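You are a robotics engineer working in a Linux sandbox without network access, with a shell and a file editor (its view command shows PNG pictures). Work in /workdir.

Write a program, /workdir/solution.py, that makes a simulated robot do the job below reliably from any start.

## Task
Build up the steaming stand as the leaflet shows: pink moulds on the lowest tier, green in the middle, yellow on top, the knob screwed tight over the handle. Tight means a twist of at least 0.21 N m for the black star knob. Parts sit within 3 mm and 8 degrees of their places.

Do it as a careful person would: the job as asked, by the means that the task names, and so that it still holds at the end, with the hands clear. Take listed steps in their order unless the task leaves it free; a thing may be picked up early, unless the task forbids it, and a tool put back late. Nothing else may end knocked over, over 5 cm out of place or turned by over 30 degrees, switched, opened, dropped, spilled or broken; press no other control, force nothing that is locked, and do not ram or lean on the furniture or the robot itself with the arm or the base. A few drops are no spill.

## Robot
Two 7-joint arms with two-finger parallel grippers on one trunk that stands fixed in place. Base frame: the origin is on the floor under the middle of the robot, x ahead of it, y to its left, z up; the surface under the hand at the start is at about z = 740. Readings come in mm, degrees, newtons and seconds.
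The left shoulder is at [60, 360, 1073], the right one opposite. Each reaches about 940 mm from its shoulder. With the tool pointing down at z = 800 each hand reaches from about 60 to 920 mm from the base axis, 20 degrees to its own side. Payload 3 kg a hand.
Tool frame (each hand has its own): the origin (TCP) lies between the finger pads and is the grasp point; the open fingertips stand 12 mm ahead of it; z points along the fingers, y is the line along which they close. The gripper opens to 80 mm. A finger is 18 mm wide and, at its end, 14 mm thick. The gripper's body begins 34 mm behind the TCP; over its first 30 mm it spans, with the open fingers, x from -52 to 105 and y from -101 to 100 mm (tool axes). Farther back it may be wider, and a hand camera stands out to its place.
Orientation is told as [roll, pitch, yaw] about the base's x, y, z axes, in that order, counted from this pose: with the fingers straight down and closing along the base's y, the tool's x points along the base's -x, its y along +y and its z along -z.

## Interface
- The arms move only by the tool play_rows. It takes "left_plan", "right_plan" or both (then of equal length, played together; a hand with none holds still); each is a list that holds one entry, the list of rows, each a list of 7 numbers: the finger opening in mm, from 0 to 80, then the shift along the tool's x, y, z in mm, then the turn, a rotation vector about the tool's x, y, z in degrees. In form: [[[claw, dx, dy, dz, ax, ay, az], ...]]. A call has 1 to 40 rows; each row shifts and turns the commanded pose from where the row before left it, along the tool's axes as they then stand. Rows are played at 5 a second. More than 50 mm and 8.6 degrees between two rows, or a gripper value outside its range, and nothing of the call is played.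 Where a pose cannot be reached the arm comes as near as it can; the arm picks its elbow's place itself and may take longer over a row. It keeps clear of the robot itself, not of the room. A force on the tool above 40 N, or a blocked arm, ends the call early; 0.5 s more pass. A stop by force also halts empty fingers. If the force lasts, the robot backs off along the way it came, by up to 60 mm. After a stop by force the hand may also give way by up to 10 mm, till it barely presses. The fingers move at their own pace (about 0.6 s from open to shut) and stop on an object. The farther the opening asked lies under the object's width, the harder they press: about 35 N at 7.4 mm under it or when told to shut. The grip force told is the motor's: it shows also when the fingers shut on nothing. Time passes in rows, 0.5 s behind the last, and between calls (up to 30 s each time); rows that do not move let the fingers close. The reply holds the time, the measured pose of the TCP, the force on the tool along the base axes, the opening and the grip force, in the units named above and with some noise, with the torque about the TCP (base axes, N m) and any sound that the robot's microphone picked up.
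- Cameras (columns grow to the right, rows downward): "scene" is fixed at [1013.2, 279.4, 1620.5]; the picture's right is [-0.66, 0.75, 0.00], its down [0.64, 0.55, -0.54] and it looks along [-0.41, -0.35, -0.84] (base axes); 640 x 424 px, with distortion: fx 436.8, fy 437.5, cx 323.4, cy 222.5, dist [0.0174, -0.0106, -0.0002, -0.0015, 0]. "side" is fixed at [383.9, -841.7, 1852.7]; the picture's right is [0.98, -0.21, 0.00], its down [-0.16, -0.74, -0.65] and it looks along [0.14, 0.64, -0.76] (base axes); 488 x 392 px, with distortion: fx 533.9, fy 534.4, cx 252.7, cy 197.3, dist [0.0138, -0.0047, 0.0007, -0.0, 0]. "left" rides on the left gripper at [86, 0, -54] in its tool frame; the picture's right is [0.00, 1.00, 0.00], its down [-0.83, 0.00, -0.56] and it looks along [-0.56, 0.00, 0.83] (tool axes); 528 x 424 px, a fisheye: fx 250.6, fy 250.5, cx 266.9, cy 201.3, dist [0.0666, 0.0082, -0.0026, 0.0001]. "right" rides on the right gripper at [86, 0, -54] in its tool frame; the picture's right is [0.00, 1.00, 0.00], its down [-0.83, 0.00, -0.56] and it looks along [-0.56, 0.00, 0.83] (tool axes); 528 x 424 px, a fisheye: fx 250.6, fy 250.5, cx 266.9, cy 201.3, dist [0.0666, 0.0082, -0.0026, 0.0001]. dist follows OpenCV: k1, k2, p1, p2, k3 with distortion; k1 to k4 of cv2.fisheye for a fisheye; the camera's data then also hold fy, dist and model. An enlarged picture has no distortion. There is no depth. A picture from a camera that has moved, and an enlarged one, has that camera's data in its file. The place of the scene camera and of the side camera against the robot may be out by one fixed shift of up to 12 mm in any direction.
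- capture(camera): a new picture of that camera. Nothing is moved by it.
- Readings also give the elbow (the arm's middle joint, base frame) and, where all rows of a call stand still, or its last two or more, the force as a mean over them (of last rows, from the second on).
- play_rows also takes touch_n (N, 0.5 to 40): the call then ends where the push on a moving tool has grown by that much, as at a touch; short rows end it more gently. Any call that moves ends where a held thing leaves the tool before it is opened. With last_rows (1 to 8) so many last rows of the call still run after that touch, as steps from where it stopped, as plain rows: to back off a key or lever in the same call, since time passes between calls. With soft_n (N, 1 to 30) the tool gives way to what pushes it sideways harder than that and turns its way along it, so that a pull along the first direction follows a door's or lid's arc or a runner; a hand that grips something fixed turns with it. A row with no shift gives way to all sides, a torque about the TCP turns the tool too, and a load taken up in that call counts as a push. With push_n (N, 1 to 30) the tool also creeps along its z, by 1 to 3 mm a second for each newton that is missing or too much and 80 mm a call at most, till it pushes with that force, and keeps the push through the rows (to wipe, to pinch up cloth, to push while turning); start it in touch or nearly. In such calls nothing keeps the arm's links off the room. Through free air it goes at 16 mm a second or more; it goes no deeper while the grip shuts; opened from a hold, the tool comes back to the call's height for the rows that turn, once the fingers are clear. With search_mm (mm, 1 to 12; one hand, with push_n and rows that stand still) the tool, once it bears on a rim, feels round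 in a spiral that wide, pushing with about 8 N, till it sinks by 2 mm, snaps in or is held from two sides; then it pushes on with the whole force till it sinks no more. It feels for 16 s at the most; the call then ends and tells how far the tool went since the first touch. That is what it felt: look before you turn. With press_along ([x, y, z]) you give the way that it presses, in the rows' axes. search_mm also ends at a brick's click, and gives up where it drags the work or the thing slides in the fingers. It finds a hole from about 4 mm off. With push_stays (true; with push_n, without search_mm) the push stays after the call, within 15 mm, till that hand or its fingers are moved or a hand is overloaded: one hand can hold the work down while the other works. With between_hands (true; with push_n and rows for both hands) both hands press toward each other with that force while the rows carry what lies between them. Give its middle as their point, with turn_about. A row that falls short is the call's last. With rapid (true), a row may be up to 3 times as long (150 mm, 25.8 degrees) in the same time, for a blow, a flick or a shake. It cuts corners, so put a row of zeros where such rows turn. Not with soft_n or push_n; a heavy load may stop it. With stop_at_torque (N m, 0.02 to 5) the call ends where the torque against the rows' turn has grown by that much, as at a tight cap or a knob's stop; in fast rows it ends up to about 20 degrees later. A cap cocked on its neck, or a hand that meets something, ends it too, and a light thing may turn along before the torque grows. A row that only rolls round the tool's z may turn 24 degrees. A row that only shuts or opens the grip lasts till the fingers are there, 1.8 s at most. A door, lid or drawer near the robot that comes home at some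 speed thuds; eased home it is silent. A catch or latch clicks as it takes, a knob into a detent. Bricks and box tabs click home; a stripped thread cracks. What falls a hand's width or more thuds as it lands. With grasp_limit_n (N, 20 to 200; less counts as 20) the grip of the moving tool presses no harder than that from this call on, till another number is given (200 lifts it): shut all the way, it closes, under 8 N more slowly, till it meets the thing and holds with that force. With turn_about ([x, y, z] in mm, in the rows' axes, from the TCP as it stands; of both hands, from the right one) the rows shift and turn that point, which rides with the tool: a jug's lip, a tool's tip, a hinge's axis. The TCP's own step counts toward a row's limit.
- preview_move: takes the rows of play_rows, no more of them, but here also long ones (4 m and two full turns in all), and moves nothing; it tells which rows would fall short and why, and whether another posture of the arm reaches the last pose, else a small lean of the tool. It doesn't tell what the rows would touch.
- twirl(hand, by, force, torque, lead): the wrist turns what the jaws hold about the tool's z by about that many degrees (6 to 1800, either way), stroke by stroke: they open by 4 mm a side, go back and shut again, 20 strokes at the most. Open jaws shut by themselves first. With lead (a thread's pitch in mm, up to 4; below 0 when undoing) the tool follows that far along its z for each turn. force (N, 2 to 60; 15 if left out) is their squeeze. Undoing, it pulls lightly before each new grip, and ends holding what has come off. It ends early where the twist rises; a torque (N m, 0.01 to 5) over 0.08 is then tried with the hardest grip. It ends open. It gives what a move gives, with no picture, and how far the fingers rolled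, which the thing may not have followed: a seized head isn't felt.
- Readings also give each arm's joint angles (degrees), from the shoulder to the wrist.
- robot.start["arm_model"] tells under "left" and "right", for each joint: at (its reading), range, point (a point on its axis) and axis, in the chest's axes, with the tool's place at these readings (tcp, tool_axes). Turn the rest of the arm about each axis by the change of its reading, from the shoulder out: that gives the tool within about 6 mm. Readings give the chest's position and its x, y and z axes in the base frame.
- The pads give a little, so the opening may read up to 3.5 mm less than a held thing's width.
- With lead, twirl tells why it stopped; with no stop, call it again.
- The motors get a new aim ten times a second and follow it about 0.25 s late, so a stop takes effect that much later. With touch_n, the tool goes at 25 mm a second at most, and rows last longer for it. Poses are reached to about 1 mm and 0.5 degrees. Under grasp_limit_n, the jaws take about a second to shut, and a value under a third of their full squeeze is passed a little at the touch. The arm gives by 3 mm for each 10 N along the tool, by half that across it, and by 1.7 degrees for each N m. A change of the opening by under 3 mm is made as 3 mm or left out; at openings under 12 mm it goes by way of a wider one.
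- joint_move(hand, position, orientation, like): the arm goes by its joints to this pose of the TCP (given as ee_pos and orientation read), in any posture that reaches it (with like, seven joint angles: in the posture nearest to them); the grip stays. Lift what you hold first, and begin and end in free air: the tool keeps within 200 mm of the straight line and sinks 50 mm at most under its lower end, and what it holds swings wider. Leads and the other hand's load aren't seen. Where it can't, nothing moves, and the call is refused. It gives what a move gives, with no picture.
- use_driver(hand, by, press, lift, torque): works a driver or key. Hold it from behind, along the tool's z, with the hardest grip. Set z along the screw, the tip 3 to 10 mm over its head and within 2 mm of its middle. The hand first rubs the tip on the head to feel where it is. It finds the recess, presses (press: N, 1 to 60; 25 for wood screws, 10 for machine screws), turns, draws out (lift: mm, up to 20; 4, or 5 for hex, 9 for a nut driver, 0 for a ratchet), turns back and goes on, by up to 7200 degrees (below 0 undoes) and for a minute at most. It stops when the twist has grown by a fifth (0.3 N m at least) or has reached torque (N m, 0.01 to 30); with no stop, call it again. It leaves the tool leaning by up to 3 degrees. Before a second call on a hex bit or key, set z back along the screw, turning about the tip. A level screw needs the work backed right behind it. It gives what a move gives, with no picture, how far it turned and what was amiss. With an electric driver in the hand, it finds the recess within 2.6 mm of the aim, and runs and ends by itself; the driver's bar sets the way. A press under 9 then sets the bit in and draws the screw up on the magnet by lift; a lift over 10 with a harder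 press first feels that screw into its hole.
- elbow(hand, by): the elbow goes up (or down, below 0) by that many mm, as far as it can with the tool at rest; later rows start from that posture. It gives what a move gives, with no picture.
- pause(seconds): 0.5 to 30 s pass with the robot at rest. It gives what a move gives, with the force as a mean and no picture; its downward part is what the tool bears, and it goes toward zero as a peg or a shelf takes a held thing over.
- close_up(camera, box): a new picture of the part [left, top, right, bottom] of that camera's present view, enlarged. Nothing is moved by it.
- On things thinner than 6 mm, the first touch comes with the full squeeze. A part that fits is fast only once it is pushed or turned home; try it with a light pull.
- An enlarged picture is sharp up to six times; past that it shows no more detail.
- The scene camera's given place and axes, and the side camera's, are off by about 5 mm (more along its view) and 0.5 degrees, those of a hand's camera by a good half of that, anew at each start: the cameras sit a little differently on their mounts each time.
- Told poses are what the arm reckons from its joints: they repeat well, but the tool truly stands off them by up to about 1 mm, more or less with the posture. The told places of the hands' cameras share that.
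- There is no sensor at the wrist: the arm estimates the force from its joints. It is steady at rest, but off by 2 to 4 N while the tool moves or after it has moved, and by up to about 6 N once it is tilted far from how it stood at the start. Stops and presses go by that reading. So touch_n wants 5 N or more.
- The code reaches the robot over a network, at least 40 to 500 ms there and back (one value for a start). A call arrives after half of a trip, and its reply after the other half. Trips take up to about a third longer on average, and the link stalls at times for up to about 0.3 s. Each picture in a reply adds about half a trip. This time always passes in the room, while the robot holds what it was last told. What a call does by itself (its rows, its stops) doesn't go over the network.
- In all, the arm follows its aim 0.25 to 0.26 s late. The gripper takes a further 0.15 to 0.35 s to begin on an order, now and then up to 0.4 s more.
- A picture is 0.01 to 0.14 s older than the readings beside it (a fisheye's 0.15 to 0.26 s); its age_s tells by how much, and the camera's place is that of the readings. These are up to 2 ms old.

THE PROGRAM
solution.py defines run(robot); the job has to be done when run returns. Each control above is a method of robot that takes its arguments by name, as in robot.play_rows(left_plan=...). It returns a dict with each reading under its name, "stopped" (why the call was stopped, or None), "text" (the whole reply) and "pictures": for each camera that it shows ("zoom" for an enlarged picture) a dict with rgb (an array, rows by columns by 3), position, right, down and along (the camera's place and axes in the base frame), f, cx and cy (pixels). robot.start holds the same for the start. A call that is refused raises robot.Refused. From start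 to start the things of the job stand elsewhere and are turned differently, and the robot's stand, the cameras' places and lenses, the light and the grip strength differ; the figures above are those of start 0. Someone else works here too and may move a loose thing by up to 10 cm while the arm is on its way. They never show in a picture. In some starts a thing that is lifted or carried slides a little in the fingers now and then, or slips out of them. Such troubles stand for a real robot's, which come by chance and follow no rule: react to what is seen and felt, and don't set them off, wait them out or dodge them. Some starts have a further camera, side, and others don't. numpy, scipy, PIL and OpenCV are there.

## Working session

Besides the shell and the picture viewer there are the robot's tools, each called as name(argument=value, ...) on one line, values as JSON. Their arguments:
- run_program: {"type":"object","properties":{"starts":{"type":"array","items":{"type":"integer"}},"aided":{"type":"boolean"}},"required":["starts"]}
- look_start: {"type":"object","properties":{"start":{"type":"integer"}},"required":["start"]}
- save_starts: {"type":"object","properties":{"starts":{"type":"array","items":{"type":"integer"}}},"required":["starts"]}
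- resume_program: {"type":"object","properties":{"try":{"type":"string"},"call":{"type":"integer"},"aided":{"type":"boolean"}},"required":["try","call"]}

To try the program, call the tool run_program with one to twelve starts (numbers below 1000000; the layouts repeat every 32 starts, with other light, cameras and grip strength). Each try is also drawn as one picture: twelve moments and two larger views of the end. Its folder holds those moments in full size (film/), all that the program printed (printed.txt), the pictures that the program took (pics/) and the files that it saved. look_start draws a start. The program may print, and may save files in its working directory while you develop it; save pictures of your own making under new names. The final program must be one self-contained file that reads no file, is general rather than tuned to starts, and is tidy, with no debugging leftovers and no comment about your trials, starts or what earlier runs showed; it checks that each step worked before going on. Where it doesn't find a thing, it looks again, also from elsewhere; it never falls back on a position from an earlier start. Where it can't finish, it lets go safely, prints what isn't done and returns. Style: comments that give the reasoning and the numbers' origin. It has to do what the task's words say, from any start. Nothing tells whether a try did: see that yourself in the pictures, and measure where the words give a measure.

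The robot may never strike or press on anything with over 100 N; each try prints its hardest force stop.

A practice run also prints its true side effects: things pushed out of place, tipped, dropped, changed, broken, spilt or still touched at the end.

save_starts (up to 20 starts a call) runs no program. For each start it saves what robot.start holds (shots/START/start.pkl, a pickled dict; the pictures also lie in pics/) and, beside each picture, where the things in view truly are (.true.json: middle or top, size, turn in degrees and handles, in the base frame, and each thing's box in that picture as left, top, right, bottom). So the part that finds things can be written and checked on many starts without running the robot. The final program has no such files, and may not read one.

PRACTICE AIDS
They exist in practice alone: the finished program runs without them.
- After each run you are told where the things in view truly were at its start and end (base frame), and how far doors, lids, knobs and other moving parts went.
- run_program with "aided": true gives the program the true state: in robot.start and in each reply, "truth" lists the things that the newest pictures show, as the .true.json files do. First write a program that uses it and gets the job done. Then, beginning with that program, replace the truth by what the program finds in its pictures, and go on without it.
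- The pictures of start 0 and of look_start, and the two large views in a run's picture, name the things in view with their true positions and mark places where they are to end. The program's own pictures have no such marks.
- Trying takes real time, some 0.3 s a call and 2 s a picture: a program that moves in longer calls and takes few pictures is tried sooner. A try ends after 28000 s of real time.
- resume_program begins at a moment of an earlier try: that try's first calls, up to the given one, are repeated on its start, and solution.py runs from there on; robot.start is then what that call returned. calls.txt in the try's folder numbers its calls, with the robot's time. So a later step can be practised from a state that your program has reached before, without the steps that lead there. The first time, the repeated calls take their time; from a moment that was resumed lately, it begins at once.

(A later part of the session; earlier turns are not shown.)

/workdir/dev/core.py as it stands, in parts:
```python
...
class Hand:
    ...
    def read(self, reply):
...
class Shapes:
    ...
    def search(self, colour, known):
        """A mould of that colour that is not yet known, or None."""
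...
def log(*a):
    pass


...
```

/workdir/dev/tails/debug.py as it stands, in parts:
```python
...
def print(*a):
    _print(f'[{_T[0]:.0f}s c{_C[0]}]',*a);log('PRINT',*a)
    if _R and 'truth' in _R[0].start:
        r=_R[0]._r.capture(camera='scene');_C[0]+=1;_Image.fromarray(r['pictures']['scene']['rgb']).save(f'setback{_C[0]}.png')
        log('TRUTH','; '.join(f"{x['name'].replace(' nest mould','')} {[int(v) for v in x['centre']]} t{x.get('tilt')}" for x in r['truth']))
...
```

resume_program(try="047_start24", call=397, aided=true)

```text
start 24: the program ran to its end; ended at 2132 s after 340 calls; force stops 0; side effects: none; picture: runs/048_start24/film.png
truly, at the start (base frame, mm): steaming stand base middle [646.0, -28.0, 837.0], turned -93.0 degrees; pink nest mould middle [531.0, 198.0, 753.0], turned 103.0 degrees; pink nest mould middle [725.0, -287.0, 753.0], turned 24.0 degrees; pink nest mould middle [701.0, 195.0, 753.0], turned 91.0 degrees; pink nest mould middle [388.0, -63.0, 753.0], turned -145.0 degrees; steaming tier middle [850.0, 21.0, 763.0], turned -90.0 degrees; green nest mould middle [617.0, 198.0, 753.0], turned -20.0 degrees; green nest mould middle [602.0, -274.0, 753.0], turned 147.0 degrees; green nest mould middle [436.0, -199.0, 753.0], turned -88.0 degrees; green nest mould middle [596.0, 100.0, 753.0], turned -114.0 degrees; steaming tier middle [851.0, -160.0, 763.0], turned -90.0 degrees; yellow nest mould middle [445.0, 188.0, 753.0], turned 21.0 degrees; yellow nest mould middle [605.0, -188.0, 753.0], turned -14.0 degrees; yellow nest mould middle [825.0, -307.0, 753.0], turned -95.0 degrees; yellow nest mould middle [426.0, 77.0, 753.0], turned -136.0 degrees; wooden lifting handle middle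 [524.0, -69.0, 747.0], turned -106.0 degrees
truly, at the end (base frame, mm): steaming stand base middle [651.0, -26.0, 837.0], turned -95.0 degrees; pink nest mould middle [694.0, 10.0, 775.0], turned 141.0 degrees; pink nest mould middle [615.0, 18.0, 775.0], turned 22.0 degrees; pink nest mould middle [607.0, -62.0, 775.0], turned 49.0 degrees; pink nest mould middle [686.0, -69.0, 775.0], turned -176.0 degrees; steaming tier middle [651.0, -26.0, 837.0], turned -6.0 degrees; green nest mould middle [607.0, -62.0, 821.0], turned -142.0 degrees; green nest mould middle [615.0, 17.0, 821.0], turned -110.0 degrees; green nest mould middle [694.0, 9.0, 821.0], turned 121.0 degrees; green nest mould middle [687.0, -70.0, 821.0], turned 28.0 degrees; steaming tier middle [760.0, 160.0, 763.0], turned -180.0 degrees; yellow nest mould middle [380.0, -280.0, 753.0], turned 108.0 degrees; yellow nest mould middle [441.0, 121.0, 753.0], turned -35.0 degrees; yellow nest mould middle [520.0, 201.0, 753.0], turned -33.0 degrees; yellow nest mould middle [519.0, -241.0, 753.0], turned 16.0 degrees; wooden lifting handle middle [420.0, -140.0, 747.0], turned -90.0 degrees
[2122s c733] rebuilding works
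```

resume_program(try="047_start4", call=622, aided=true)

```text
start 4: the program ran to its end; ended at 1956 s after 240 calls; force stops 0; side effects: none; picture: runs/049_start4/film.png
truly, at the start (base frame, mm): steaming stand base middle [706.0, -80.0, 837.0], turned -90.0 degrees; pink nest mould middle [540.0, 56.0, 753.0], turned -47.0 degrees; pink nest mould middle [654.0, -336.0, 753.0], turned 122.0 degrees; pink nest mould middle [689.0, 168.0, 753.0], turned 175.0 degrees; pink nest mould middle [476.0, -147.0, 753.0], turned 173.0 degrees; steaming tier middle [832.0, 97.0, 763.0], turned -84.0 degrees; green nest mould middle [447.0, 53.0, 753.0], turned 96.0 degrees; green nest mould middle [821.0, -353.0, 753.0], turned 6.0 degrees; green nest mould middle [467.0, -249.0, 753.0], turned 25.0 degrees; green nest mould middle [648.0, 54.0, 753.0], turned 146.0 degrees; steaming tier middle [892.0, -195.0, 763.0], turned -86.0 degrees; yellow nest mould middle [592.0, 144.0, 753.0], turned -76.0 degrees; yellow nest mould middle [623.0, -208.0, 753.0], turned -110.0 degrees; yellow nest mould middle [747.0, -215.0, 753.0], turned 53.0 degrees; yellow nest mould middle [495.0, -38.0, 753.0], turned -166.0 degrees; wooden lifting handle middle [851.0, -52.0, 747.0], turned -6.0 degrees
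truly, at the end (base frame, mm): steaming stand base middle [701.0, -35.0, 837.0], turned -96.0 degrees; pink nest mould middle [745.0, 1.0, 775.0], turned 38.0 degrees; pink nest mould middle [737.0, -78.0, 775.0], turned 126.0 degrees; pink nest mould middle [658.0, -70.0, 775.0], turned 159.0 degrees; pink nest mould middle [666.0, 10.0, 775.0], turned -73.0 degrees; steaming tier middle [701.0, -34.0, 883.0], turned -93.0 degrees; green nest mould middle [747.0, 3.0, 827.0], turned 117.0 degrees; green nest mould middle [664.0, 9.0, 821.0], turned 59.0 degrees; green nest mould middle [653.0, -70.0, 827.0], turned 166.0 degrees; green nest mould middle [737.0, -78.0, 821.0], turned -119.0 degrees; steaming tier middle [701.0, -35.0, 837.0], turned -95.0 degrees; yellow nest mould middle [663.0, 12.0, 878.0], turned -6.0 degrees; yellow nest mould middle [743.0, 3.0, 867.0], turned -17.0 degrees; yellow nest mould middle [739.0, -77.0, 867.0], turned -134.0 degrees; yellow nest mould middle [656.0, -71.0, 872.0], turned 161.0 degrees; wooden lifting handle middle [481.0, -160.0, 747.0], turned 121.0 degrees
[1734s c757] Setback: a mould has left its ring.
[1845s c805] Setback: the yellow mould slipped out of the fingers.
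[1876s c822] Setback: the stand is no longer where it was seen.
[1914s c840] Setback: the stand is no longer where it was seen.
[1947s c856] Setback: the stand is no longer where it was seen.
[1947s c857] result the stand is no longer where it was seen
```

```bash
cd /workdir; grep -nE "^== |PRINT|^shape (y|g)|^search|AROUND|^right|^twist|^twirl|BAD|SOUND" runs/049_start4/log.txt | awk '{k=$0; sub(/^[0-9]+: +WATCH c[0-9]+/,"",k)} k!=p {print} {p=k}' | cut -c1-230 | head -150
```

```text
1:== free_hands c622 t=0
3:   WATCH c624 BAD base [696. -36.] -99.0 tier:z883 t0 y-1 | g1:dz6 t22 dyaw0 | g3:dz6 t27 dyaw0 | tier:z837 t0 y0 | handle:z913 t0 y-1
12:== inspect c625 t=1384
14:   WATCH c627 BAD base [696. -36.] -99.0 tier:z883 t0 y-1 | g1:dz6 t22 dyaw0 | g3:dz6 t27 dyaw0 | tier:z837 t0 y0 | handle:z913 t0 y-1
25:   AROUND shapes637 [(44, 32), (-60, 62), (-135, 62), (149, 62)] green [745, -2, 827] t22; green [646, -68, 827] t27
27:shape yellow [741.3   -0.53 854.  ] share 0.97 lean 0.46 off [ 2.13 -1.41 -0.16]
28:shape yellow [662.28  11.91 854.  ] share 0.99 lean 0.78 off [ 1.47 -1.52  0.33]
29:shape yellow [649.84 -67.12 854.  ] share 0.98 lean 1.26 off [ 0.11 -0.97  0.53]
30:shape yellow [728.86 -79.56 854.  ] share 0.98 lean 1.15 off [ 0.69 -2.01 -0.05]
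31:shape green [740.82  -0.59 808.  ] share 0.87 lean 18.37 off [ 1.97 -1.24  4.9 ]
32:shape green [661.91  12.57 808.  ] share 0.96 lean 1.61 off [ 0.97 -1.14 -0.34]
33:shape green [648.75 -66.34 808.  ] share 0.9 lean 28.53 off [-0.82 -1.63  5.27]
34:shape green [727.66 -79.5  808.  ] share 0.9 lean 3.38 off [ 2.25 -1.4  -0.61]
35:search green share 0.89 waist [647.62 -68.24 830.75] axis [ 0.45 -0.14  0.88] lean 28.14
36:search green share 0.87 waist [742.78  -1.54 828.51] axis [-0.33 -0.57  0.75] lean 41.12
42:   WATCH c639 BAD base [696. -36.] -99.0 tier:z883 t0 y-1 | g1:dz6 t22 dyaw0 | g3:dz6 t27 dyaw0 | tier:z837 t0 y0 | handle:z913 t0 y-1
44:== advance c639 t=1418
45:== relay c639 t=1418 ('knob', array([696.76, -30.7 , 919.4 ]))
46:== pick c639 t=1418 right ('knob', array([696.76, -30.7 , 919.4 ]))
48:   WATCH c641 BAD base [696. -36.] -99.0 tier:z883 t0 y-1 | g1:dz6 t22 dyaw0 | g3:dz6 t27 dyaw0 | tier:z837 t0 y0 | handle:z913 t0 y-1
54:== unscrew c645 t=1429 right
83:twist 0.42 0.12
84:   WATCH c673 BAD base [698. -35.] -99.0 tier:z883 t0 y0 | g1:dz6 t21 dyaw0 | g3:dz6 t27 dyaw0 | tier:z837 t0 y0 | y0:dz0 t0 dyaw-13 | y3:dz0 t0 dyaw-29 | handle:z913 t0 y-1
112:twist 0.24 0.02
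113:   WATCH c699 BAD base [699. -35.] -98.0 tier:z883 t0 y0 | g1:dz6 t21 dyaw2 | g3:dz6 t27 dyaw1 | tier:z837 t0 y1 | handle:z913 t0 y0
141:twist 0.17 0.09
143:   WATCH c725 BAD base [701. -35.] -96.0 tier:z883 t0 y0 | g1:dz6 t20 dyaw0 | g3:dz6 t27 dyaw-1 | tier:z837 t0 y0 | handle:z913 t0 y0
153:   WATCH c733 BAD base [701. -35.] -96.0 tier:z883 t0 y0 | g1:dz6 t20 dyaw0 | g3:dz6 t27 dyaw0 | tier:z837 t0 y0 | handle:z913 t0 y0
156:twirl 48.3 {'stopped': None, 'clock': 1593.7, 'fingers rolled': -930.0, 'strokes': 6}
157:   WATCH c735 BAD base [701. -35.] -96.0 tier:z883 t0 y0 | g1:dz6 t20 dyaw0 | g3:dz6 t28 dyaw0 | tier:z837 t0 y0 | handle:z913 t0 y0
160:twirl 48.1 {'stopped': None, 'clock': 1666.9, 'fingers rolled': -910.0, 'strokes': 6}
161:   WATCH c737 BAD base [701. -35.] -96.0 tier:z883 t0 y-6 | g1:dz6 t21 dyaw0 | g3:dz6 t29 dyaw0 | tier:z837 t0 y1 | y2:dz0 t0 dyaw41 | y1:dz5 t16 dyaw-23 | y0:dz0 t0 dyaw-8 | y3:dz0 t0 dyaw-12 | handle:z913 t0 y-5
164:twirl 30.7 {'stopped': 'it has come off its thread and is still held', 'clock': 1697.6, 'fingers rolled': -360.0, 'strokes': 3}
165:   WATCH c739 BAD base [701. -35.] -96.0 tier:z883 t0 y-6 | g1:dz6 t21 dyaw0 | g3:dz6 t29 dyaw0 | tier:z837 t0 y1 | y1:dz5 t16 dyaw0 | handle:z913 t0 y-5
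175:== inspect c747 t=1713
177:   WATCH c749 BAD base [701. -35.] -96.0 tier:z883 t0 y-6 | g1:dz6 t21 dyaw0 | g3:dz6 t29 dyaw0 | tier:z837 t0 y1 | y1:dz5 t16 dyaw0 | handle:z913 t0 y-5
187:   AROUND shapes757 [(44, 32), (-60, 62), (-135, 62), (149, 62)] green [747, 2, 827] t21; green [653, -70, 827] t29; yellow [745, -4, 872] t16
189:shape yellow [747.32  -2.18 854.  ] share 0.98 lean 16.28 off [ 0.31 -1.11  6.38]
190:shape yellow [669.01  14.18 854.  ] share 0.99 lean 1.19 off [ 0.55 -1.13  0.21]
191:shape yellow [652.65 -64.13 854.  ] share 0.99 lean 1.41 off [-0.2  -0.54  0.68]
192:shape yellow [730.96 -80.49 854.  ] share 0.97 lean 0.8 off [-0.09 -1.05  0.18]
193:search yellow share 0.99 waist [747.7   -3.33 877.48] axis [ 0.31 -0.02  0.95] lean 17.87
195:shape green [745.24   0.08 808.  ] share 0.87 lean 13.51 off [0.61 2.   6.66]
196:shape green [666.33  13.24 808.  ] share 0.95 lean 1.37 off [-2.14 -3.03  0.43]
197:shape green [653.17 -65.66 808.  ] share 0.9 lean 29.42 off [ 1.84 -4.34  5.55]
198:shape green [732.08 -78.83 808.  ] share 0.93 lean 0.67 off [ 5.58  1.3  -0.74]
199:search green share 0.9 waist [655.06 -70.04 831.34] axis [ 0.47 -0.11  0.88] lean 28.95
201:search green share 0.91 waist [746.37   2.25 831.9 ] axis [ 0.55 -0.24  0.8 ] lean 36.98
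206:PRINT Setback: a mould has left its ring.
208:== free_hands c758 t=1734
212:   WATCH c762 BAD base [701. -35.] -96.0 tier:z883 t0 y-6 | g1:dz6 t21 dyaw0 | g3:dz6 t29 dyaw0 | tier:z837 t0 y1 | y1:dz5 t16 dyaw0 | handle:z913 t0 y-5
221:== inspect c763 t=1744
223:   WATCH c765 BAD base [701. -35.] -96.0 tier:z883 t0 y-6 | g1:dz6 t21 dyaw0 | g3:dz6 t29 dyaw0 | tier:z837 t0 y1 | y1:dz5 t16 dyaw0 | handle:z913 t0 y-5
234:   AROUND shapes775 [(44, 32), (-59, 62), (-135, 62), (150, 62)] green [747, 2, 827] t21; green [653, -70, 827] t29; yellow [745, -4, 872] t16
236:shape yellow [747.54  -2.19 854.  ] share 0.99 lean 17.02 off [-0.72 -1.15  5.37]
237:shape yellow [669.25  14.23 854.  ] share 0.99 lean 2.13 off [-0.06 -0.97  0.55]
238:shape yellow [652.83 -64.07 854.  ] share 0.98 lean 1.62 off [-0.72 -0.33  0.62]
239:shape yellow [731.12 -80.49 854.  ] share 0.98 lean 1.08 off [-0.24 -1.21 -0.3 ]
240:search yellow share 0.99 waist [747.45  -2.94 876.92] axis [0.32 0.03 0.95] lean 18.5
243:shape green [745.44   0.1  808.  ] share 0.86 lean 12.98 off [0.44 2.27 7.13]
244:shape green [666.53  13.27 808.  ] share 0.96 lean 2.19 off [-1.6  -3.59  0.49]
245:shape green [653.36 -65.64 808.  ] share 0.88 lean 29.1 off [ 1.37 -4.73  5.82]
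246:shape green [732.27 -78.81 808.  ] share 0.93 lean 1.26 off [ 5.08  0.66 -0.39]
247:search green share 0.88 waist [654.68 -70.34 831.46] axis [ 0.45 -0.09  0.89] lean 27.49
249:search green share 0.9 waist [746.3    2.25 832.76] axis [ 0.64 -0.38  0.67] lean 48.03
255:   WATCH c777 BAD base [701. -35.] -96.0 tier:z883 t0 y-6 | g1:dz6 t21 dyaw0 | g3:dz6 t29 dyaw0 | tier:z837 t0 y1 | y1:dz5 t16 dyaw0 | handle:z913 t0 y-5
257:== advance c777 t=1777
258:== relay c777 t=1777 ('handle', array([699.14, -33.57, 906.  ]))
259:== pick c777 t=1777 right ('handle', array([699.14, -33.57, 906.  ]))
261:   WATCH c779 BAD base [701. -35.] -96.0 tier:z883 t0 y-6 | g1:dz6 t21 dyaw0 | g3:dz6 t29 dyaw0 | tier:z837 t0 y1 | y1:dz5 t16 dyaw0 | handle:z913 t0 y-5
273:== advance c789 t=1806
274:== right c789 t=1806 ('yellow mould', array([741.92,  -3.43, 860.32]))
275:== locate c789 t=1806 [747.45  -2.94 876.92] yellow
277:   WATCH c791 BAD base [701. -35.] -96.0 tier:z883 t0 y-6 | g1:dz6 t21 dyaw0 | g3:dz6 t29 dyaw0 | tier:z837 t0 y1 | y1:dz5 t16 dyaw0
286:   AROUND shapes799 [(134, 62), (-135, 62), (-75, 62), (44, 22)] green [748, 2, 827] t21; yellow [746, -4, 872] t16
287:search yellow share 0.99 waist [747.7   -3.99 876.75] axis [0.3  0.02 0.95] lean 17.37
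291:right [747.7   -3.99 879.75 207.     0.  ] axis in tool [-0.27 -0.12 -0.95]
297:PRINT Setback: the yellow mould slipped out of the fingers.
299:== free_hands c806 t=1845
304:   WATCH c811 BAD base [701. -35.] -96.0 tier:z883 t0 y3 | g1:dz6 t22 dyaw-10 | g2:dz0 t0 dyaw7 | g3:dz6 t30 dyaw-8 | tier:z837 t0 y1 | y2:dz11 t85 dyaw17 | y0:dz0 t0 dyaw-11 | y3:dz5 t16 dyaw-5
313:   WATCH c812 BAD base [701. -35.] -96.0 tier:z883 t0 y3 | g1:dz6 t22 dyaw0 | g3:dz6 t30 dyaw0 | tier:z837 t0 y1 | y2:dz11 t85 dyaw0 | y3:dz5 t16 dyaw0
316:== inspect c812 t=1854
318:   WATCH c814 BAD base [701. -35.] -96.0 tier:z883 t0 y3 | g1:dz6 t22 dyaw0 | g3:dz6 t30 dyaw0 | tier:z837 t0 y1 | y2:dz11 t85 dyaw0 | y3:dz5 t16 dyaw0
328:   AROUND shapes822 [(45, 32), (-60, 62), (-135, 62), (149, 62)] green [747, 3, 827] t22; green [653, -70, 827] t30; yellow [663, 12, 878] t85; yellow [656, -71, 872] t16
345:PRINT Setback: the stand is no longer where it was seen.
347:== free_hands c823 t=1876
352:   WATCH c827 BAD base [701. -35.] -96.0 tier:z883 t0 y3 | g1:dz6 t22 dyaw0 | g3:dz6 t30 dyaw0 | tier:z837 t0 y1 | y2:dz11 t85 dyaw0 | y3:dz5 t16 dyaw0
364:== inspect c828 t=1886
366:   WATCH c830 BAD base [701. -35.] -96.0 tier:z883 t0 y3 | g1:dz6 t22 dyaw0 | g3:dz6 t30 dyaw0 | tier:z837 t0 y1 | y2:dz11 t85 dyaw0 | y3:dz5 t16 dyaw0
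377:   AROUND shapes840 [(44, 32), (-60, 62), (-135, 62), (149, 62)] green [747, 3, 827] t22; green [653, -70, 827] t30; yellow [663, 12, 878] t85; yellow [656, -71, 872] t16
394:PRINT Setback: the stand is no longer where it was seen.
396:== free_hands c841 t=1914
399:   WATCH c843 BAD base [701. -35.] -96.0 tier:z883 t0 y3 | g1:dz6 t22 dyaw0 | g3:dz6 t30 dyaw0 | tier:z837 t0 y1 | y2:dz11 t85 dyaw0 | y3:dz5 t16 dyaw0
411:== inspect c844 t=1922
413:   WATCH c846 BAD base [701. -35.] -96.0 tier:z883 t0 y3 | g1:dz6 t22 dyaw0 | g3:dz6 t30 dyaw0 | tier:z837 t0 y1 | y2:dz11 t85 dyaw0 | y3:dz5 t16 dyaw0
425:   AROUND shapes856 [(45, 32), (-60, 62), (-135, 62), (149, 62)] green [747, 3, 827] t22; green [653, -70, 827] t30; yellow [663, 12, 878] t85; yellow [656, -71, 872] t16
442:PRINT Setback: the stand is no longer where it was seen.
444:PRINT result the stand is no longer where it was seen
446:== free_hands c858 t=1947
```

View /workdir/runs/049_start4/film.png

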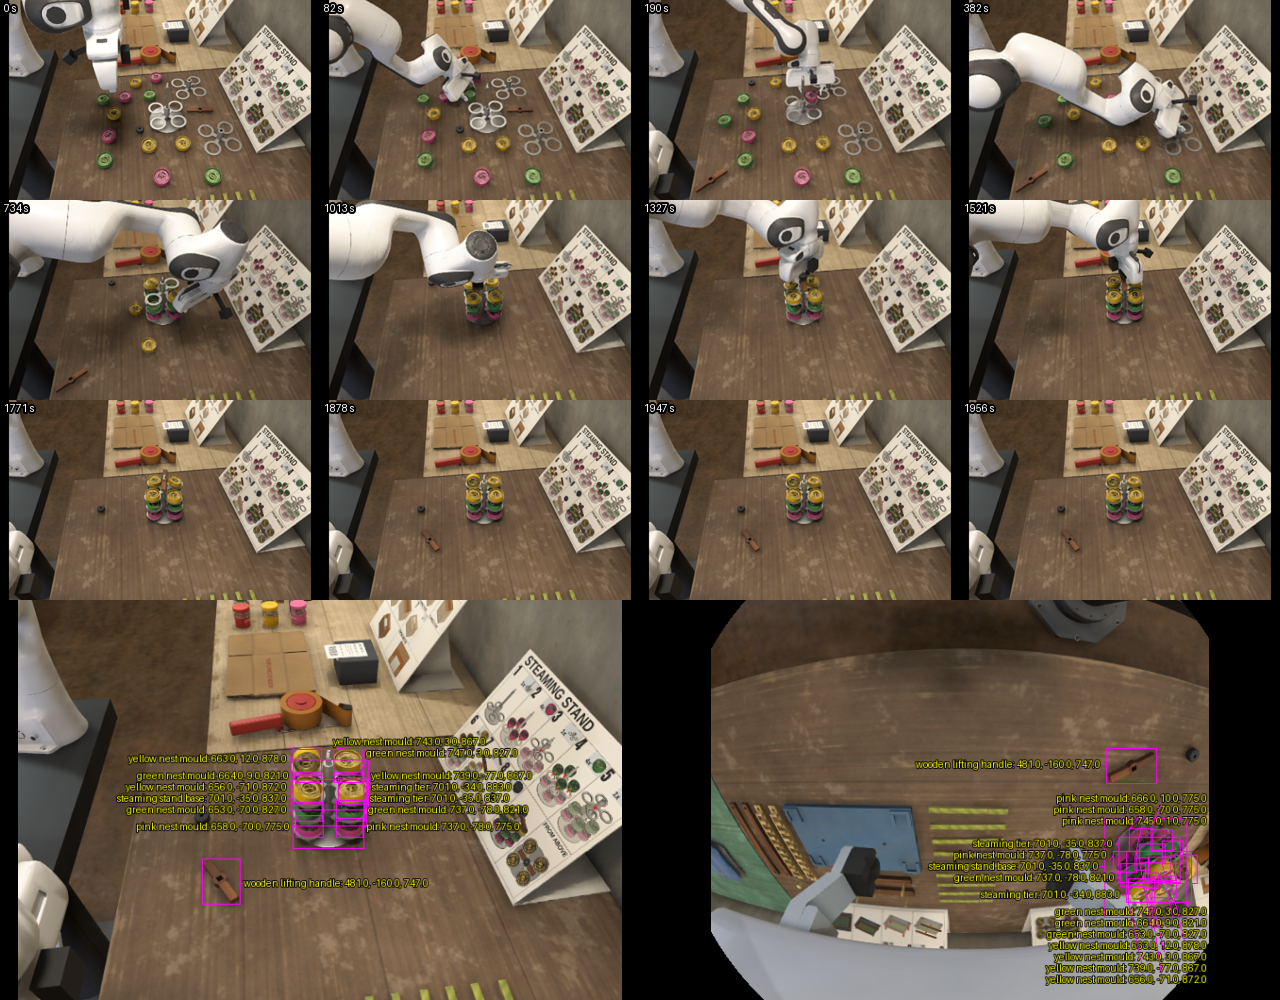

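```bash
cd /workdir; sed -n 287,346p runs/049_start4/log.txt | cut -c1-200 | grep -v WATCH | head -60; for f in runs/03{3,7,8,9}*/exp.txt runs/041*/exp.txt; do echo "-- $f"; cut -c1-170 $f | head -14; done
```

```text
search yellow share 0.99 waist [747.7   -3.99 876.75] axis [0.3  0.02 0.95] lean 17.37
   face 0.5 True
   face 0.97 True
  play c800 right 21  -> [748.2   -4.4  934.48 206.8   -0.  ] w 63.8 F [-0.2  0.8  1.1] J [ 17  53  18  59 -15  70   7] 
right [747.7   -3.99 879.75 207.     0.  ] axis in tool [-0.27 -0.12 -0.95]
  play c801 right 5  -> [747.4   -4.1  919.98 207.3    0.2 ] w 63.8 F [-1.4 -0.9  1.6] J [ 17  54  18  60 -16  68   6] 
  play c802 right 5 {'touch_n': 7.0} -> [748.2   -4.3  879.98 206.8   -0.  ] w 63.8 F [-0.1 -0.4  2.7] J [ 17  56  18  61 -16  64   7] 
  play c803 right 1  -> [748.    -4.1  879.28 206.8   -0.  ] w 54.0 F [ 0.3 -0.4  2.4] J [ 17  57  17  61 -16  64   7] 
  play c804 right 1  -> [747.9   -4.   879.28 206.8   -0.  ] w 54.0 F [ 0.3 -0.4  2.4] J [ 17  57  17  61 -16  64   7] 
  play c805 right 26  -> [707.    11.5  960.48 223.3   -2.3 ] w 0.0 F [0.8 0.4 1.9] J [ 13  43  24  75 -18  63  -5] ?
PRINT Setback: the yellow mould slipped out of the fingers.
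TRUTH steaming stand base [701, -35, 837] t0; pink [745, 1, 775] t0; pink [737, -78, 775] t0; pink [658, -70, 775] t0; pink [666, 10, 775] t0; steaming tier [701, -35, 883] t0; green [748, 2, 827] t21
== free_hands c806 t=1845
  play c807 right 1  -> [707.1   11.5  960.48 223.2   -2.3 ] w 16.0 F [1.  0.2 1.8] J [ 13  43  24  75 -18  63  -5] 
  play c808 right 1  -> [707.1   11.5  960.48 223.2   -2.3 ] w 16.0 F [0.8 0.3 1.8] J [ 13  43  24  75 -18  63  -5] 
  play c809 right 5  -> [706.4   11.4  994.88 223.2   -2.3 ] w 16.0 F [1.  0.  0.4] J [ 13  41  24  73 -17  67  -5] 
  play c810 right 20  -> [646.8  -18.6  984.48 344.96  24.8 ] w 79.6 F [1.  1.9 0.5] J [   1   26   36  106  -49   45 -100] 
fit 22 right tier 4 m 0.25 s 0.54 at [639.6  270.09 860.02] yaw 7.83 lean 3.92 d [-0.22 -3.85  0.02]
fit 23 right tier 1 m 0.11 s 0.31 at [640.94 272.1  860.  ] yaw 7.86 lean 0.8 d [ 1.13 -1.84  0.  ]
fit 24 right tier 4 m 0.62 s 0.77 at [700.41 -33.37 860.  ] yaw -4.08 lean 0.82 d [-1.4  -1.06  0.  ]
fit 25 right tier 1 m 0.77 s 0.6 at [701.95 -33.78 860.  ] yaw -2.82 lean 0.4 d [ 0.14 -1.47  0.  ]
fit 26 right tier 4 m 0.62 s 0.78 at [700.3  -33.55 860.  ] yaw -4.02 lean 1.21 d [1.99 1.75 0.  ]
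fit 27 right tier 1 m 0.78 s 0.62 at [702.18 -33.6  860.  ] yaw -2.64 lean 0.68 d [3.87 1.7  0.  ]
fit 28 right tier 4 m 0.59 s 0.78 at [700.35 -33.32 860.  ] yaw -3.94 lean 0.77 d [ 2.79 -1.01  0.  ]
fit 29 right tier 1 m 0.75 s 0.65 at [702.29 -33.72 860.  ] yaw -2.71 lean 0.76 d [ 4.73 -1.42  0.  ]
fit 30 right tier 4 m 0.6 s 0.81 at [703.46 -33.14 860.  ] yaw -1.69 lean 1.8 d [1.28 0.46 0.  ]
fit 31 right tier 1 m 0.67 s 0.61 at [701.79 -33.62 860.  ] yaw -2.7 lean 0.97 d [-0.4  -0.02  0.  ]
== inspect c812 t=1854
  play c813 right 12  -> [ 772.9    37.8  1026.98  405.17   15.4 ] w 79.6 F [ 1.4 -0.3  0.2] J [   3   56   49   57  -39   65 -183] 
  play c815 right 19  -> [ 793.   -188.4   951.38  300.03  -15.1 ] w 79.6 F [1.1 0.1 1.4] J [ -10   55   35   60  -14   76 -103] 
  play c817 right 14  -> [ 576.9  -160.5   950.98  225.15  -15.1 ] w 79.6 F [2.1 0.7 0.6] J [-13   7  33 135   5  25 -30] 
  play c819 right 14  -> [548.7   56.2  950.38 150.02 -14.9 ] w 79.6 F [ 0.7 -0.5  2.2] J [ 27  23  18 108 -28  50  92] 
  play c821 right 23  -> [ 376.9  -498.4  1048.98  179.5     0.1 ] w 79.6 F [ 1.1 -0.6  2.4] J [  0 -38 -23 155 -16  62 -10] 
   PRED [ 2.  0. -2. -1. -1.  0.  1.] miss [-3.1   1.6  -1.02 -0.5   0.1 ]
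   AROUND shapes822 [(45, 32), (-60, 62), (-135, 62), (149, 62)] green [747, 3, 827] t22; green [653, -70, 827] t30; yellow [663, 12, 878] t85; yellow [656, -71, 872] t16
fit 32 right tier 4 m 0.34 s 0.58 at [700.74 -33.91 860.  ] yaw -2.91 lean 0.91 d [-2.72 -0.76  0.  ]
fit 33 right tier 1 m 0.45 s 0.45 at [699.11 -31.77 860.  ] yaw -1.95 lean 0.59 d [-4.35  1.37  0.  ]
fit 34 right tier 4 m 0.47 s 0.66 at [699.71 -34.09 860.  ] yaw -3.28 lean 1.65 d [-3.75 -0.95  0.  ]
fit 35 right tier 1 m 0.62 s 0.5 at [698.69 -35.88 860.  ] yaw -3.18 lean 0.84 d [-4.77 -2.74  0.  ]
fit 36 right tier 4 m 0.46 s 0.66 at [702.19 -36.7  860.  ] yaw -2.82 lean 1.49 d [-1.28 -3.56  0.  ]
fit 37 right tier 1 m 0.51 s 0.41 at [702.13 -37.05 860.  ] yaw -3.54 lean 0.9 d [-1.33 -3.91  0.  ]
fit 38 right tier 4 m 0.45 s 0.67 at [701.25 -33.98 860.  ] yaw -3.19 lean 0.86 d [-2.21 -0.84  0.  ]
fit 39 right tier 1 m 0.51 s 0.37 at [701.14 -33.94 860.  ] yaw -3.01 lean 0.28 d [-2.33 -0.79  0.  ]
fit 40 right tier 4 m 0.42 s 0.59 at [699.08 -29.14 860.  ] yaw -5.81 lean 0.88 d [0.62 0.25 0.  ]
fit 41 right tier 1 m 0.35 s 0.34 at [697.68 -28.12 860.  ] yaw -7.92 lean 1.0 d [-0.79  1.27  0.  ]
fit 42 right tier 4 m 0.49 s 0.67 at [699.01 -33.91 860.  ] yaw -5.05 lean 1.18 d [1.8  1.74 0.  ]
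fit 43 right tier 1 m 0.57 s 0.33 at [697.78 -36.74 860.  ] yaw -3.15 lean 0.19 d [ 0.57 -1.09  0.  ]
fit 44 right tier 4 m 0.41 s 0.65 at [702.77 -38.82 860.  ] yaw -2.54 lean 0.55 d [0.56 0.58 0.  ]
fit 45 right tier 1 m 0.56 s 0.37 at [702.05 -35.85 860.  ] yaw -3.26 lean 0.39 d [-0.16  3.54  0.  ]
fit 46 right tier 4 m 0.49 s 0.7 at [703.51 -32.8  860.01] yaw -6.77 lean 2.32 d [-1.2  -2.16  0.01]
fit 47 right tier 1 m 0.53 s 0.38 at [701.1  -34.01 860.  ] yaw -3.03 lean 0.33 d [-3.61 -3.37  0.  ]
PRINT Setback: the stand is no longer where it was seen.
TRUTH steaming stand base [701, -35, 837] t0; pink [745, 1, 775] t0; pink [737, -78, 775] t0; pink [658, -70, 775] t0; pink [666, 10, 775] t0; steaming tier [701, -34, 883] t0; green [747, 3, 827] t22
-- runs/033_start5/exp.txt
drop 1 off [0.14 0.03 1.25]
   lower T1:z837,t0,d0 g1:z821,t0,d0 g2:z821,t0,d0 g3:z824,t0,d0
   OPEN  T1:z837,t0,d0 g1:z821,t0,d0 g2:z821,t0,d0 g3:z821,t0,d0
   shut  T1:z837,t0,d0 g1:z821,t0,d0 g2:z821,t0,d0 g3:z821,t0,d0
   lift  T1:z837,t0,d0 g1:z821,t0,d0 g2:z821,t0,d0 g3:z836,t0,d0
drop 1 off [ 0.03 -0.07  0.59]
   lower T1:z837,t0,d0 g1:z821,t0,d0 g2:z821,t0,d0 g3:z823,t0,d0
   OPEN  T1:z837,t0,d0 g1:z821,t0,d0 g2:z821,t0,d0 g3:z821,t0,d0
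   shut  T1:z837,t0,d0 g1:z821,t0,d0 g2:z821,t0,d0 g3:z821,t0,d0
   lift  T1:z837,t0,d0 g1:z821,t0,d0 g2:z821,t0,d0 g3:z836,t0,d0
drop 2 off [-0.26  0.54  2.36]
   lower T1:z837,t0,d0 g1:z821,t0,d0 g2:z821,t0,d0 g3:z824,t0,d0
   OPEN  T1:z837,t0,d0 g1:z821,t0,d0 g2:z821,t0,d0 g3:z821,t0,d0
   shut  T1:z837,t0,d0 g1:z821,t0,d0 g2:z821,t0,d0 g3:z821,t0,d0
-- runs/037_start9/exp.txt
[677.   -60.3  837.33  49.8   44.9 ] 52.6
  down           T1:z837,t1,y0 g1:z820,t1,d0 g2:z820,t1,d0 g3:z824,t0,d0
  down 1 Fz-1.9  T1:z837,t1,y0 g1:z820,t1,d0 g2:z820,t1,d0 g3:z823,t0,d0
  down 2 Fz-1.6  T1:z837,t1,y0 g1:z821,t1,d0 g2:z821,t1,d0 g3:z822,t0,d0
  down 3 Fz-0.4  T1:z837,t0,y0 g1:z821,t0,d0 g2:z821,t0,d0 g3:z821,t0,d0
  open1          T1:z837,t0,y0 g1:z821,t0,d0 g2:z821,t0,d0 g3:z821,t0,d0
  open2          T1:z837,t0,y0 g1:z821,t0,d0 g2:z821,t0,d0 g3:z821,t0,d0
  shut           T1:z837,t0,y0 g1:z821,t0,d0 g2:z821,t0,d0 g3:z821,t0,d0
  up             T1:z837,t1,y0 g1:z820,t1,d0 g2:z820,t1,d0 g3:z824,t0,d0
  down 3 Fz-2.7  T1:z837,t1,y0 g1:z821,t1,d0 g2:z820,t1,d0 g3:z822,t0,d0
  open1          T1:z837,t0,y0 g1:z821,t0,d0 g2:z821,t0,d0 g3:z821,t0,d-1
  open2          T1:z837,t0,y0 g1:z821,t0,d0 g2:z821,t0,d0 g3:z821,t0,d0
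  shut           T1:z837,t0,y0 g1:z821,t0,d0 g2:z821,t0,d0 g3:z821,t0,d0
  up             T1:z837,t1,y0 g1:z820,t1,d0 g2:z820,t1,d0 g3:z823,t0,d1
-- runs/038_start9/exp.txt
  start          T1:z837,t1,y0 g1:z820,t1,d0 g2:z820,t1,d0 g3:z824,t0,d0
  down 4 -3.1 Fz2.1 T1:z837,t0,y0 g1:z821,t0,d0 g2:z821,t0,d0 g3:z821,t0,d0
  open           T1:z837,t0,y0 g1:z821,t0,d0 g2:z821,t0,d0 g3:z821,t0,d0
  up             T1:z837,t1,y0 g1:z820,t1,d1 g2:z820,t1,d1 g3:z825,t1,d0
  down 4 -4.1 Fz-0.9 T1:z837,t0,y1 g1:z821,t0,d0 g2:z821,t0,d0 g3:z821,t0,d0
  open           T1:z837,t0,y1 g1:z821,t0,d0 g2:z821,t0,d0 g3:z821,t0,d1
  up             T1:z837,t0,y0 g1:z821,t0,d0 g2:z821,t0,d0 g3:z825,t0,d0
  down 5 -4.3 Fz0.7 T1:z837,t2,y-1 g1:z832,t2,d0 g2:z831,t2,d-35 g3:z820,t1,d0
  open           T1:z837,t1,y-1 g1:z830,t1,d0 g2:z829,t1,d-1 g3:z821,t1,d-1
  up             T1:z837,t0,y0 g1:z830,t0,d0 g2:z830,t0,d1 g3:z824,t1,d0
  down 5 -3.4 Fz2.2 T1:z837,t2,y0 g1:z831,t2,d0 g2:z830,t2,d0 g3:z820,t1,d0
  open           T1:z837,t1,y0 g1:z830,t1,d0 g2:z829,t1,d0 g3:z821,t1,d0
  up             T1:z837,t0,y0 g1:z830,t0,d0 g2:z829,t0,d0 g3:z824,t1,d0
  down 6 -3.7 Fz3.4 T1:z837,t2,y0 g1:z831,t2,d1 g2:z830,t2,d1 g3:z820,t1,d0
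-- runs/039_start9/exp.txt
  start          T1:z837,t1,y0 g1:z820,t1,d0 g2:z820,t1,d0 g3:z824,t0,d0
  down 3 -3.0 F[-1.6  0.8  0.8] T1:z837,t0,y0 g1:z821,t0,d0 g2:z821,t0,d0 g3:z821,t0,d0
  down 3.5 -3.0 F[-1.6  0.8  1. ] T1:z837,t0,y0 g1:z821,t0,d0 g2:z821,t0,d0 g3:z821,t0,d0
  down 4 -3.1 F[-1.9  0.8  1.5] T1:z837,t0,y0 g1:z821,t0,d0 g2:z821,t0,d0 g3:z821,t0,d0
  down 4.5 -3.2 F[-2.1  1.1  3.2] T1:z837,t0,y0 g1:z821,t0,d0 g2:z821,t0,d0 g3:z821,t0,d0
  down 5 -3.3 F[-2.1  1.   3. ] T1:z837,t1,y0 g1:z822,t1,d0 g2:z821,t1,d0 g3:z821,t0,d0
  down 5.5 -3.5 F[-1.7  0.2  4.5] T1:z837,t1,y0 g1:z822,t1,d0 g2:z821,t1,d0 g3:z820,t0,d0
  down 6 -3.4 F[-1.7  0.2  4.5] T1:z837,t1,y0 g1:z822,t1,d0 g2:z821,t1,d0 g3:z820,t0,d0
  down 7 -3.8 F[-2.5  1.6  6.4] T1:z837,t1,y0 g1:z822,t1,d0 g2:z821,t1,d0 g3:z820,t1,d0
  up             T1:z837,t1,y-1 g1:z822,t1,d0 g2:z821,t1,d0 g3:z820,t1,d0
  down 3 -3.9 F[-2.1  0.4  5.1] T1:z837,t2,y0 g1:z823,t2,d0 g2:z821,t2,d0 g3:z820,t1,d0
  down 3.5 -4.1 F[-2.3  0.6  5.4] T1:z837,t2,y0 g1:z823,t2,d0 g2:z821,t2,d0 g3:z820,t1,d0
  down 4 -4.3 F[-2.7  1.6  6.8] T1:z837,t2,y0 g1:z823,t2,d1 g2:z821,t2,d1 g3:z819,t2,d0
  down 4.5 -4.4 F[-2.5  1.5  6.6] T1:z837,t2,y0 g1:z823,t2,d0 g2:z821,t2,d0 g3:z819,t2,d0
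-- runs/041_start8/exp.txt
  1 rows19   z968.2 yaw242 w29 T1:z837,t0,y-1 T2:z883,t0,y-1 T3:z913,t0,y0 g0:z821,t0,d0 g1:z821,t0,d0 g2:z821,t0,d0 g3:z821,t0,d0 y0:z867,t0,d0 y1:z867,t0,d0 y2:z867,t0,
  4 rows15 15  z945.5 yaw-17 w29 T3:z913,t0,y-1 g2:z821,t0,d-2 g3:z821,t0,d-2 y0:z867,t0,d-2 y1:z867,t0,d-2 y2:z867,t0,d-2
  5 rows6 1  z945.5 yaw-17 w29 T3:z913,t0,y0
  12 rows14 15  z943.8 yaw-21 w29 g1:z821,t0,d-2
  20 rows14 15  z944.4 yaw-21 w29 g1:z822,t0,d-2
  21 rows6 1  z944.2 yaw-21 w29 g0:z821,t0,d3 g1:z821,t0,d3 g2:z821,t0,d2 g3:z821,t0,d3 y0:z867,t0,d2 y1:z867,t0,d2 y2:z867,t0,d3 y3:z867,t0,d3
  28 rows14 15 stop z944.0 yaw166 w29 T1:z837,t0,y-2 T2:z883,t0,y0 g0:z826,t16,d-22 g1:z827,t32,d17 g2:z827,t22,d-6 g3:z821,t0,d-24 y0:z876,t0,d-8 y1:z873,t22,d-3 y2:z872
  29 rows7 15  z944.0 yaw160 w29 T3:z913,t0,y-1
  54 rows15 15 stop z943.6 yaw97 w29 T1:z837,t0,y-4 T2:z883,t0,y6 T3:z913,t0,y3 g0:z821,t0,d-7 g1:z827,t32,d-9 g2:z827,t21,d-9 g3:z821,t0,d-25 y0:z876,t0,d-4 y1:z872,t16,
  80 rows14 15  z942.3 yaw-22 w29 T2:z883,t0,y5 g0:z827,t17,d-22 g1:z827,t22,d7 g2:z821,t0,d5 g3:z826,t16,d54 y0:z876,t0,d3 y1:z867,t0,d-2
  89 rows6 1  z941.7 yaw-23 w29 T3:z913,t0,y2
  96 rows14 15  z940.5 yaw-23 w29 T1:z837,t0,y-5
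  97 rows6 1  z940.5 yaw-23 w29 T1:z837,t0,y-4
  104 rows13 15  z940.6 yaw-23 w29 T1:z837,t0,y-5
```

```bash
cd /workdir; for d in runs/043_start{6,11,12,13} runs/045_start{15,17,19,21} runs/046_start17 runs/047_start{4,22,24,27}; do python3 - $d <<'EOF'
import sys,re,numpy as np
L=open(sys.argv[1]+'/log.txt').read().split('\n');pose=None;out='';e=None
for l in L:
    m=re.match(r"  play c(\d+) (\w+) .*-> \[([^\]]*)\] w ([\d.]+) F \[([^\]]*)\]",l)
    if m: pose=np.array(m[3].split(),float);F=m[5];w=m[4]
    m=re.match(r"fit \d+ (\w+) knob 1 m ([\d.]+) s [\d.]+ at \[([^\]]*)\]",l)
    if m and not out:
        k=np.array(m[3].split(),float)
        if k[2]>935: d=k[:2]-pose[:2];a=np.radians(pose[3]);e=(round(d@[np.cos(a),np.sin(a)],2),round(d@[np.sin(a),-np.cos(a)],2),m[1])
    if 'CALL twirl' in l and not out: out=f'e={e} pose {pose} w {w} F {F} base:'
    m=re.search(r"WATCH c\d+( BAD)? base \[([^\]]*)\] ([-\d.]+)",l)
    if m and out and out.count('(')<6: out+=f"({m[2]} {m[3]}{m[1] or ''})"
print(sys.argv[1][5:],out)
EOF
done
```

```text
043_start6 e=(np.float64(-0.05), np.float64(0.74), 'right') pose [ 6.3420e+02 -1.2050e+02  9.4723e+02  2.8320e+02  3.0000e-01] w 28.9 F  0.8 -0.2  0.3 base:( 634. -121. -91.0)( 634. -121. -91.0)( 634. -121. -99.0 BAD)
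043_start11 e=(np.float64(0.47), np.float64(0.78), 'right') pose [679.1   77.9  947.42 377.1    0.  ] w 29.1 F -0.8  1.3  0.6 base:(680.  78. -89.0)(680.  78. -89.0)(680.  76. -111.0 BAD)
043_start12 e=(np.float64(-0.68), np.float64(0.1), 'left') pose [ 6.7360e+02 -3.5300e+01  9.4652e+02 -4.8000e+00  4.0000e-01] w 29.2 F -1.5  1.7  2.8 base:(674. -35. -95.0)(675. -35. -97.0)(675. -36. -102.0)
043_start13 e=(np.float64(-0.57), np.float64(0.35), 'right') pose [ 6.7980e+02 -3.0400e+01  9.4742e+02  2.0240e+02 -5.0000e-01] w 29.2 F 0.3 0.9 3.  base:(680. -30. -97.0)(681. -30. -97.0)(680. -29. -109.0)
045_start15 e=(np.float64(0.22), np.float64(0.26), 'left') pose [ 6.5000e+02 -2.9300e+01  9.4671e+02  1.6420e+02 -2.0000e-01] w 28.9 F 1.1 0.4 0.7 base:(650. -29. -90.0)(650. -29. -90.0)(650. -29. -90.0)
045_start17 e=(np.float64(0.67), np.float64(0.23), 'right') pose [ 6.909e+02 -7.300e+00  9.468e+02  3.490e+02  2.000e-01] w 28.9 F -0.3 -0.3  0.  base:(692.  -7. -86.0 BAD)(692.  -7. -86.0 BAD)(692.  -8. -86.0 BAD)
045_start19 e=(np.float64(0.13), np.float64(-0.46), 'left') pose [648.5  -79.2  947.49  10.1    0.  ] w 29.0 F -0.7  0.1 -0.2 base:(649. -79. -169.0)(649. -79. -169.0)(649. -79. -169.0)
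045_start21 e=(np.float64(-0.03), np.float64(0.19), 'left') pose [ 6.6420e+02 -1.7800e+01  9.5069e+02  1.9890e+02 -6.0000e-01] w 29.0 F 1.7 0.6 1.7 base:(664. -17. 4.0)(664. -17. 4.0)(664. -17. 4.0)
046_start17 e=(np.float64(1.14), np.float64(0.35), 'right') pose [ 6.901e+02 -7.100e+00  9.472e+02  3.474e+02 -1.000e-01] w 28.9 F -1.8 -1.2  0.  base:(692.  -8. -87.0)(692.  -8. -87.0)(692.  -8. -87.0)
047_start4 e=(np.float64(-0.69), np.float64(0.2), 'right') pose [694.6  -39.   947.08 269.8   -0.  ] w 29.2 F -0.8  0.7  2.7 base:(695. -39. -90.0)(695. -38. -90.0 BAD)(695. -39. -90.0 BAD)
047_start22 e=(np.float64(-0.08), np.float64(-0.51), 'left') pose [ 6.5330e+02 -2.0500e+01  9.4678e+02  1.5080e+02 -2.0000e-01] w 29.1 F -0.5 -0.3  0.6 base:(653. -20. -89.0)(653. -20. -89.0)(653. -20. -89.0)
047_start24 e=(np.float64(0.43), np.float64(-0.49), 'right') pose [ 6.4670e+02 -2.7900e+01  9.4642e+02  1.7580e+02 -1.0000e-01] w 29.0 F -0.4 -0.4 -0.9 base:(646. -28. -93.0)(646. -28. -93.0)(647. -28. -93.0 BAD)
047_start27 e=(np.float64(-0.09), np.float64(-0.01), 'left') pose [ 7.0490e+02 -1.3100e+01  9.4702e+02  7.9500e+01 -2.0000e-01] w 29.2 F -4.7  1.5 -0.1 base:(707. -12. -86.0)(706. -12. -86.0)(706. -12. -86.0)
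```

```bash
cd /workdir; grep -nE "^== (adv|rel|rig|uns|ins|fre)|PRINT|^right|^twist|^twirl|SOUND" runs/048_start24/log.txt | cut -c1-170 | head -80
```

```text
1:== free_hands c397 t=0
15:== inspect c400 t=1094
59:== advance c414 t=1135
60:== relay c414 t=1135 ('knob', array([650.88, -24.4 , 919.4 ]))
69:== unscrew c420 t=1149 right
98:twist 0.18 0.04
112:twirl 45.4 {'stopped': None, 'clock': 1263.5, 'stops so far': 1, 'fingers rolled': -780.0, 'strokes': 5}
116:twirl 45.4 {'stopped': None, 'clock': 1326.7, 'stops so far': 1, 'fingers rolled': -720.0, 'strokes': 5}
120:twirl 29.4 {'stopped': 'it has come off its thread and is still held', 'clock': 1387.9, 'stops so far': 1, 'fingers rolled': -720.0, 'strokes': 5}
131:== advance c470 t=1406
132:== relay c470 t=1406 ('handle', array([648.05, -25.77, 906.  ]))
147:== advance c482 t=1436
148:== right c482 t=1436 ('yellow mould', array([619.94,  -0.79, 863.63]))
168:== right c494 t=1468 ('yellow mould', array([679.56, -68.11, 860.26]))
189:right [687.12 -69.41 879.87 319.   -12.  ] axis in tool [ 0.01 -0.06 -1.  ]
200:== inspect c516 t=1531
238:== advance c528 t=1560
239:== right c528 t=1560 ('yellow mould', array([622.55,  -1.15, 863.95]))
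259:== right c540 t=1599 ('yellow mould', array([619.4 , -50.46, 858.02]))
279:right [608.34 -61.03 880.39  41.     0.  ] axis in tool [-0.49 -0.02 -0.87]
289:== inspect c562 t=1661
322:== advance c572 t=1687
323:== right c572 t=1687 ('yellow mould', array([621.83,  -0.8 , 863.03]))
344:right [621.92  -1.16 884.29 347.    12.  ] axis in tool [ 0.2   0.   -0.98]
355:== inspect c594 t=1758
387:== advance c606 t=1788
388:== relay c606 t=1788 ('yellow mould', array([694.91,   9.66, 854.  ]))
403:== advance c617 t=1819
404:== relay c617 t=1819 ('tier', array([651.16, -26.2 , 860.  ]))
419:== inspect c629 t=1848
443:== advance c639 t=1876
444:== right c639 t=1876 ('green mould', array([691.14, -86.18, 817.66]))
464:right [693.42 -86.2  837.77 172.    25.  ] axis in tool [ 0.44  0.   -0.9 ]
474:== inspect c660 t=1932
495:== advance c670 t=1960
496:== right c670 t=1960 ('yellow mould', array([422.5, 120. , 757.5]))
516:== advance c682 t=1996
517:== right c682 t=1996 ('yellow mould', array([ 502.5, -240. ,  757.5]))
536:== advance c693 t=2025
537:== right c693 t=2025 ('yellow mould', array([502.5, 200. , 757.5]))
557:== advance c705 t=2058
558:== right c705 t=2058 ('green mould', array([ 622.5, -280. ,  757.5]))
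578:== advance c717 t=2089
616:PRINT rebuilding works
618:== free_hands c734 t=2122
```

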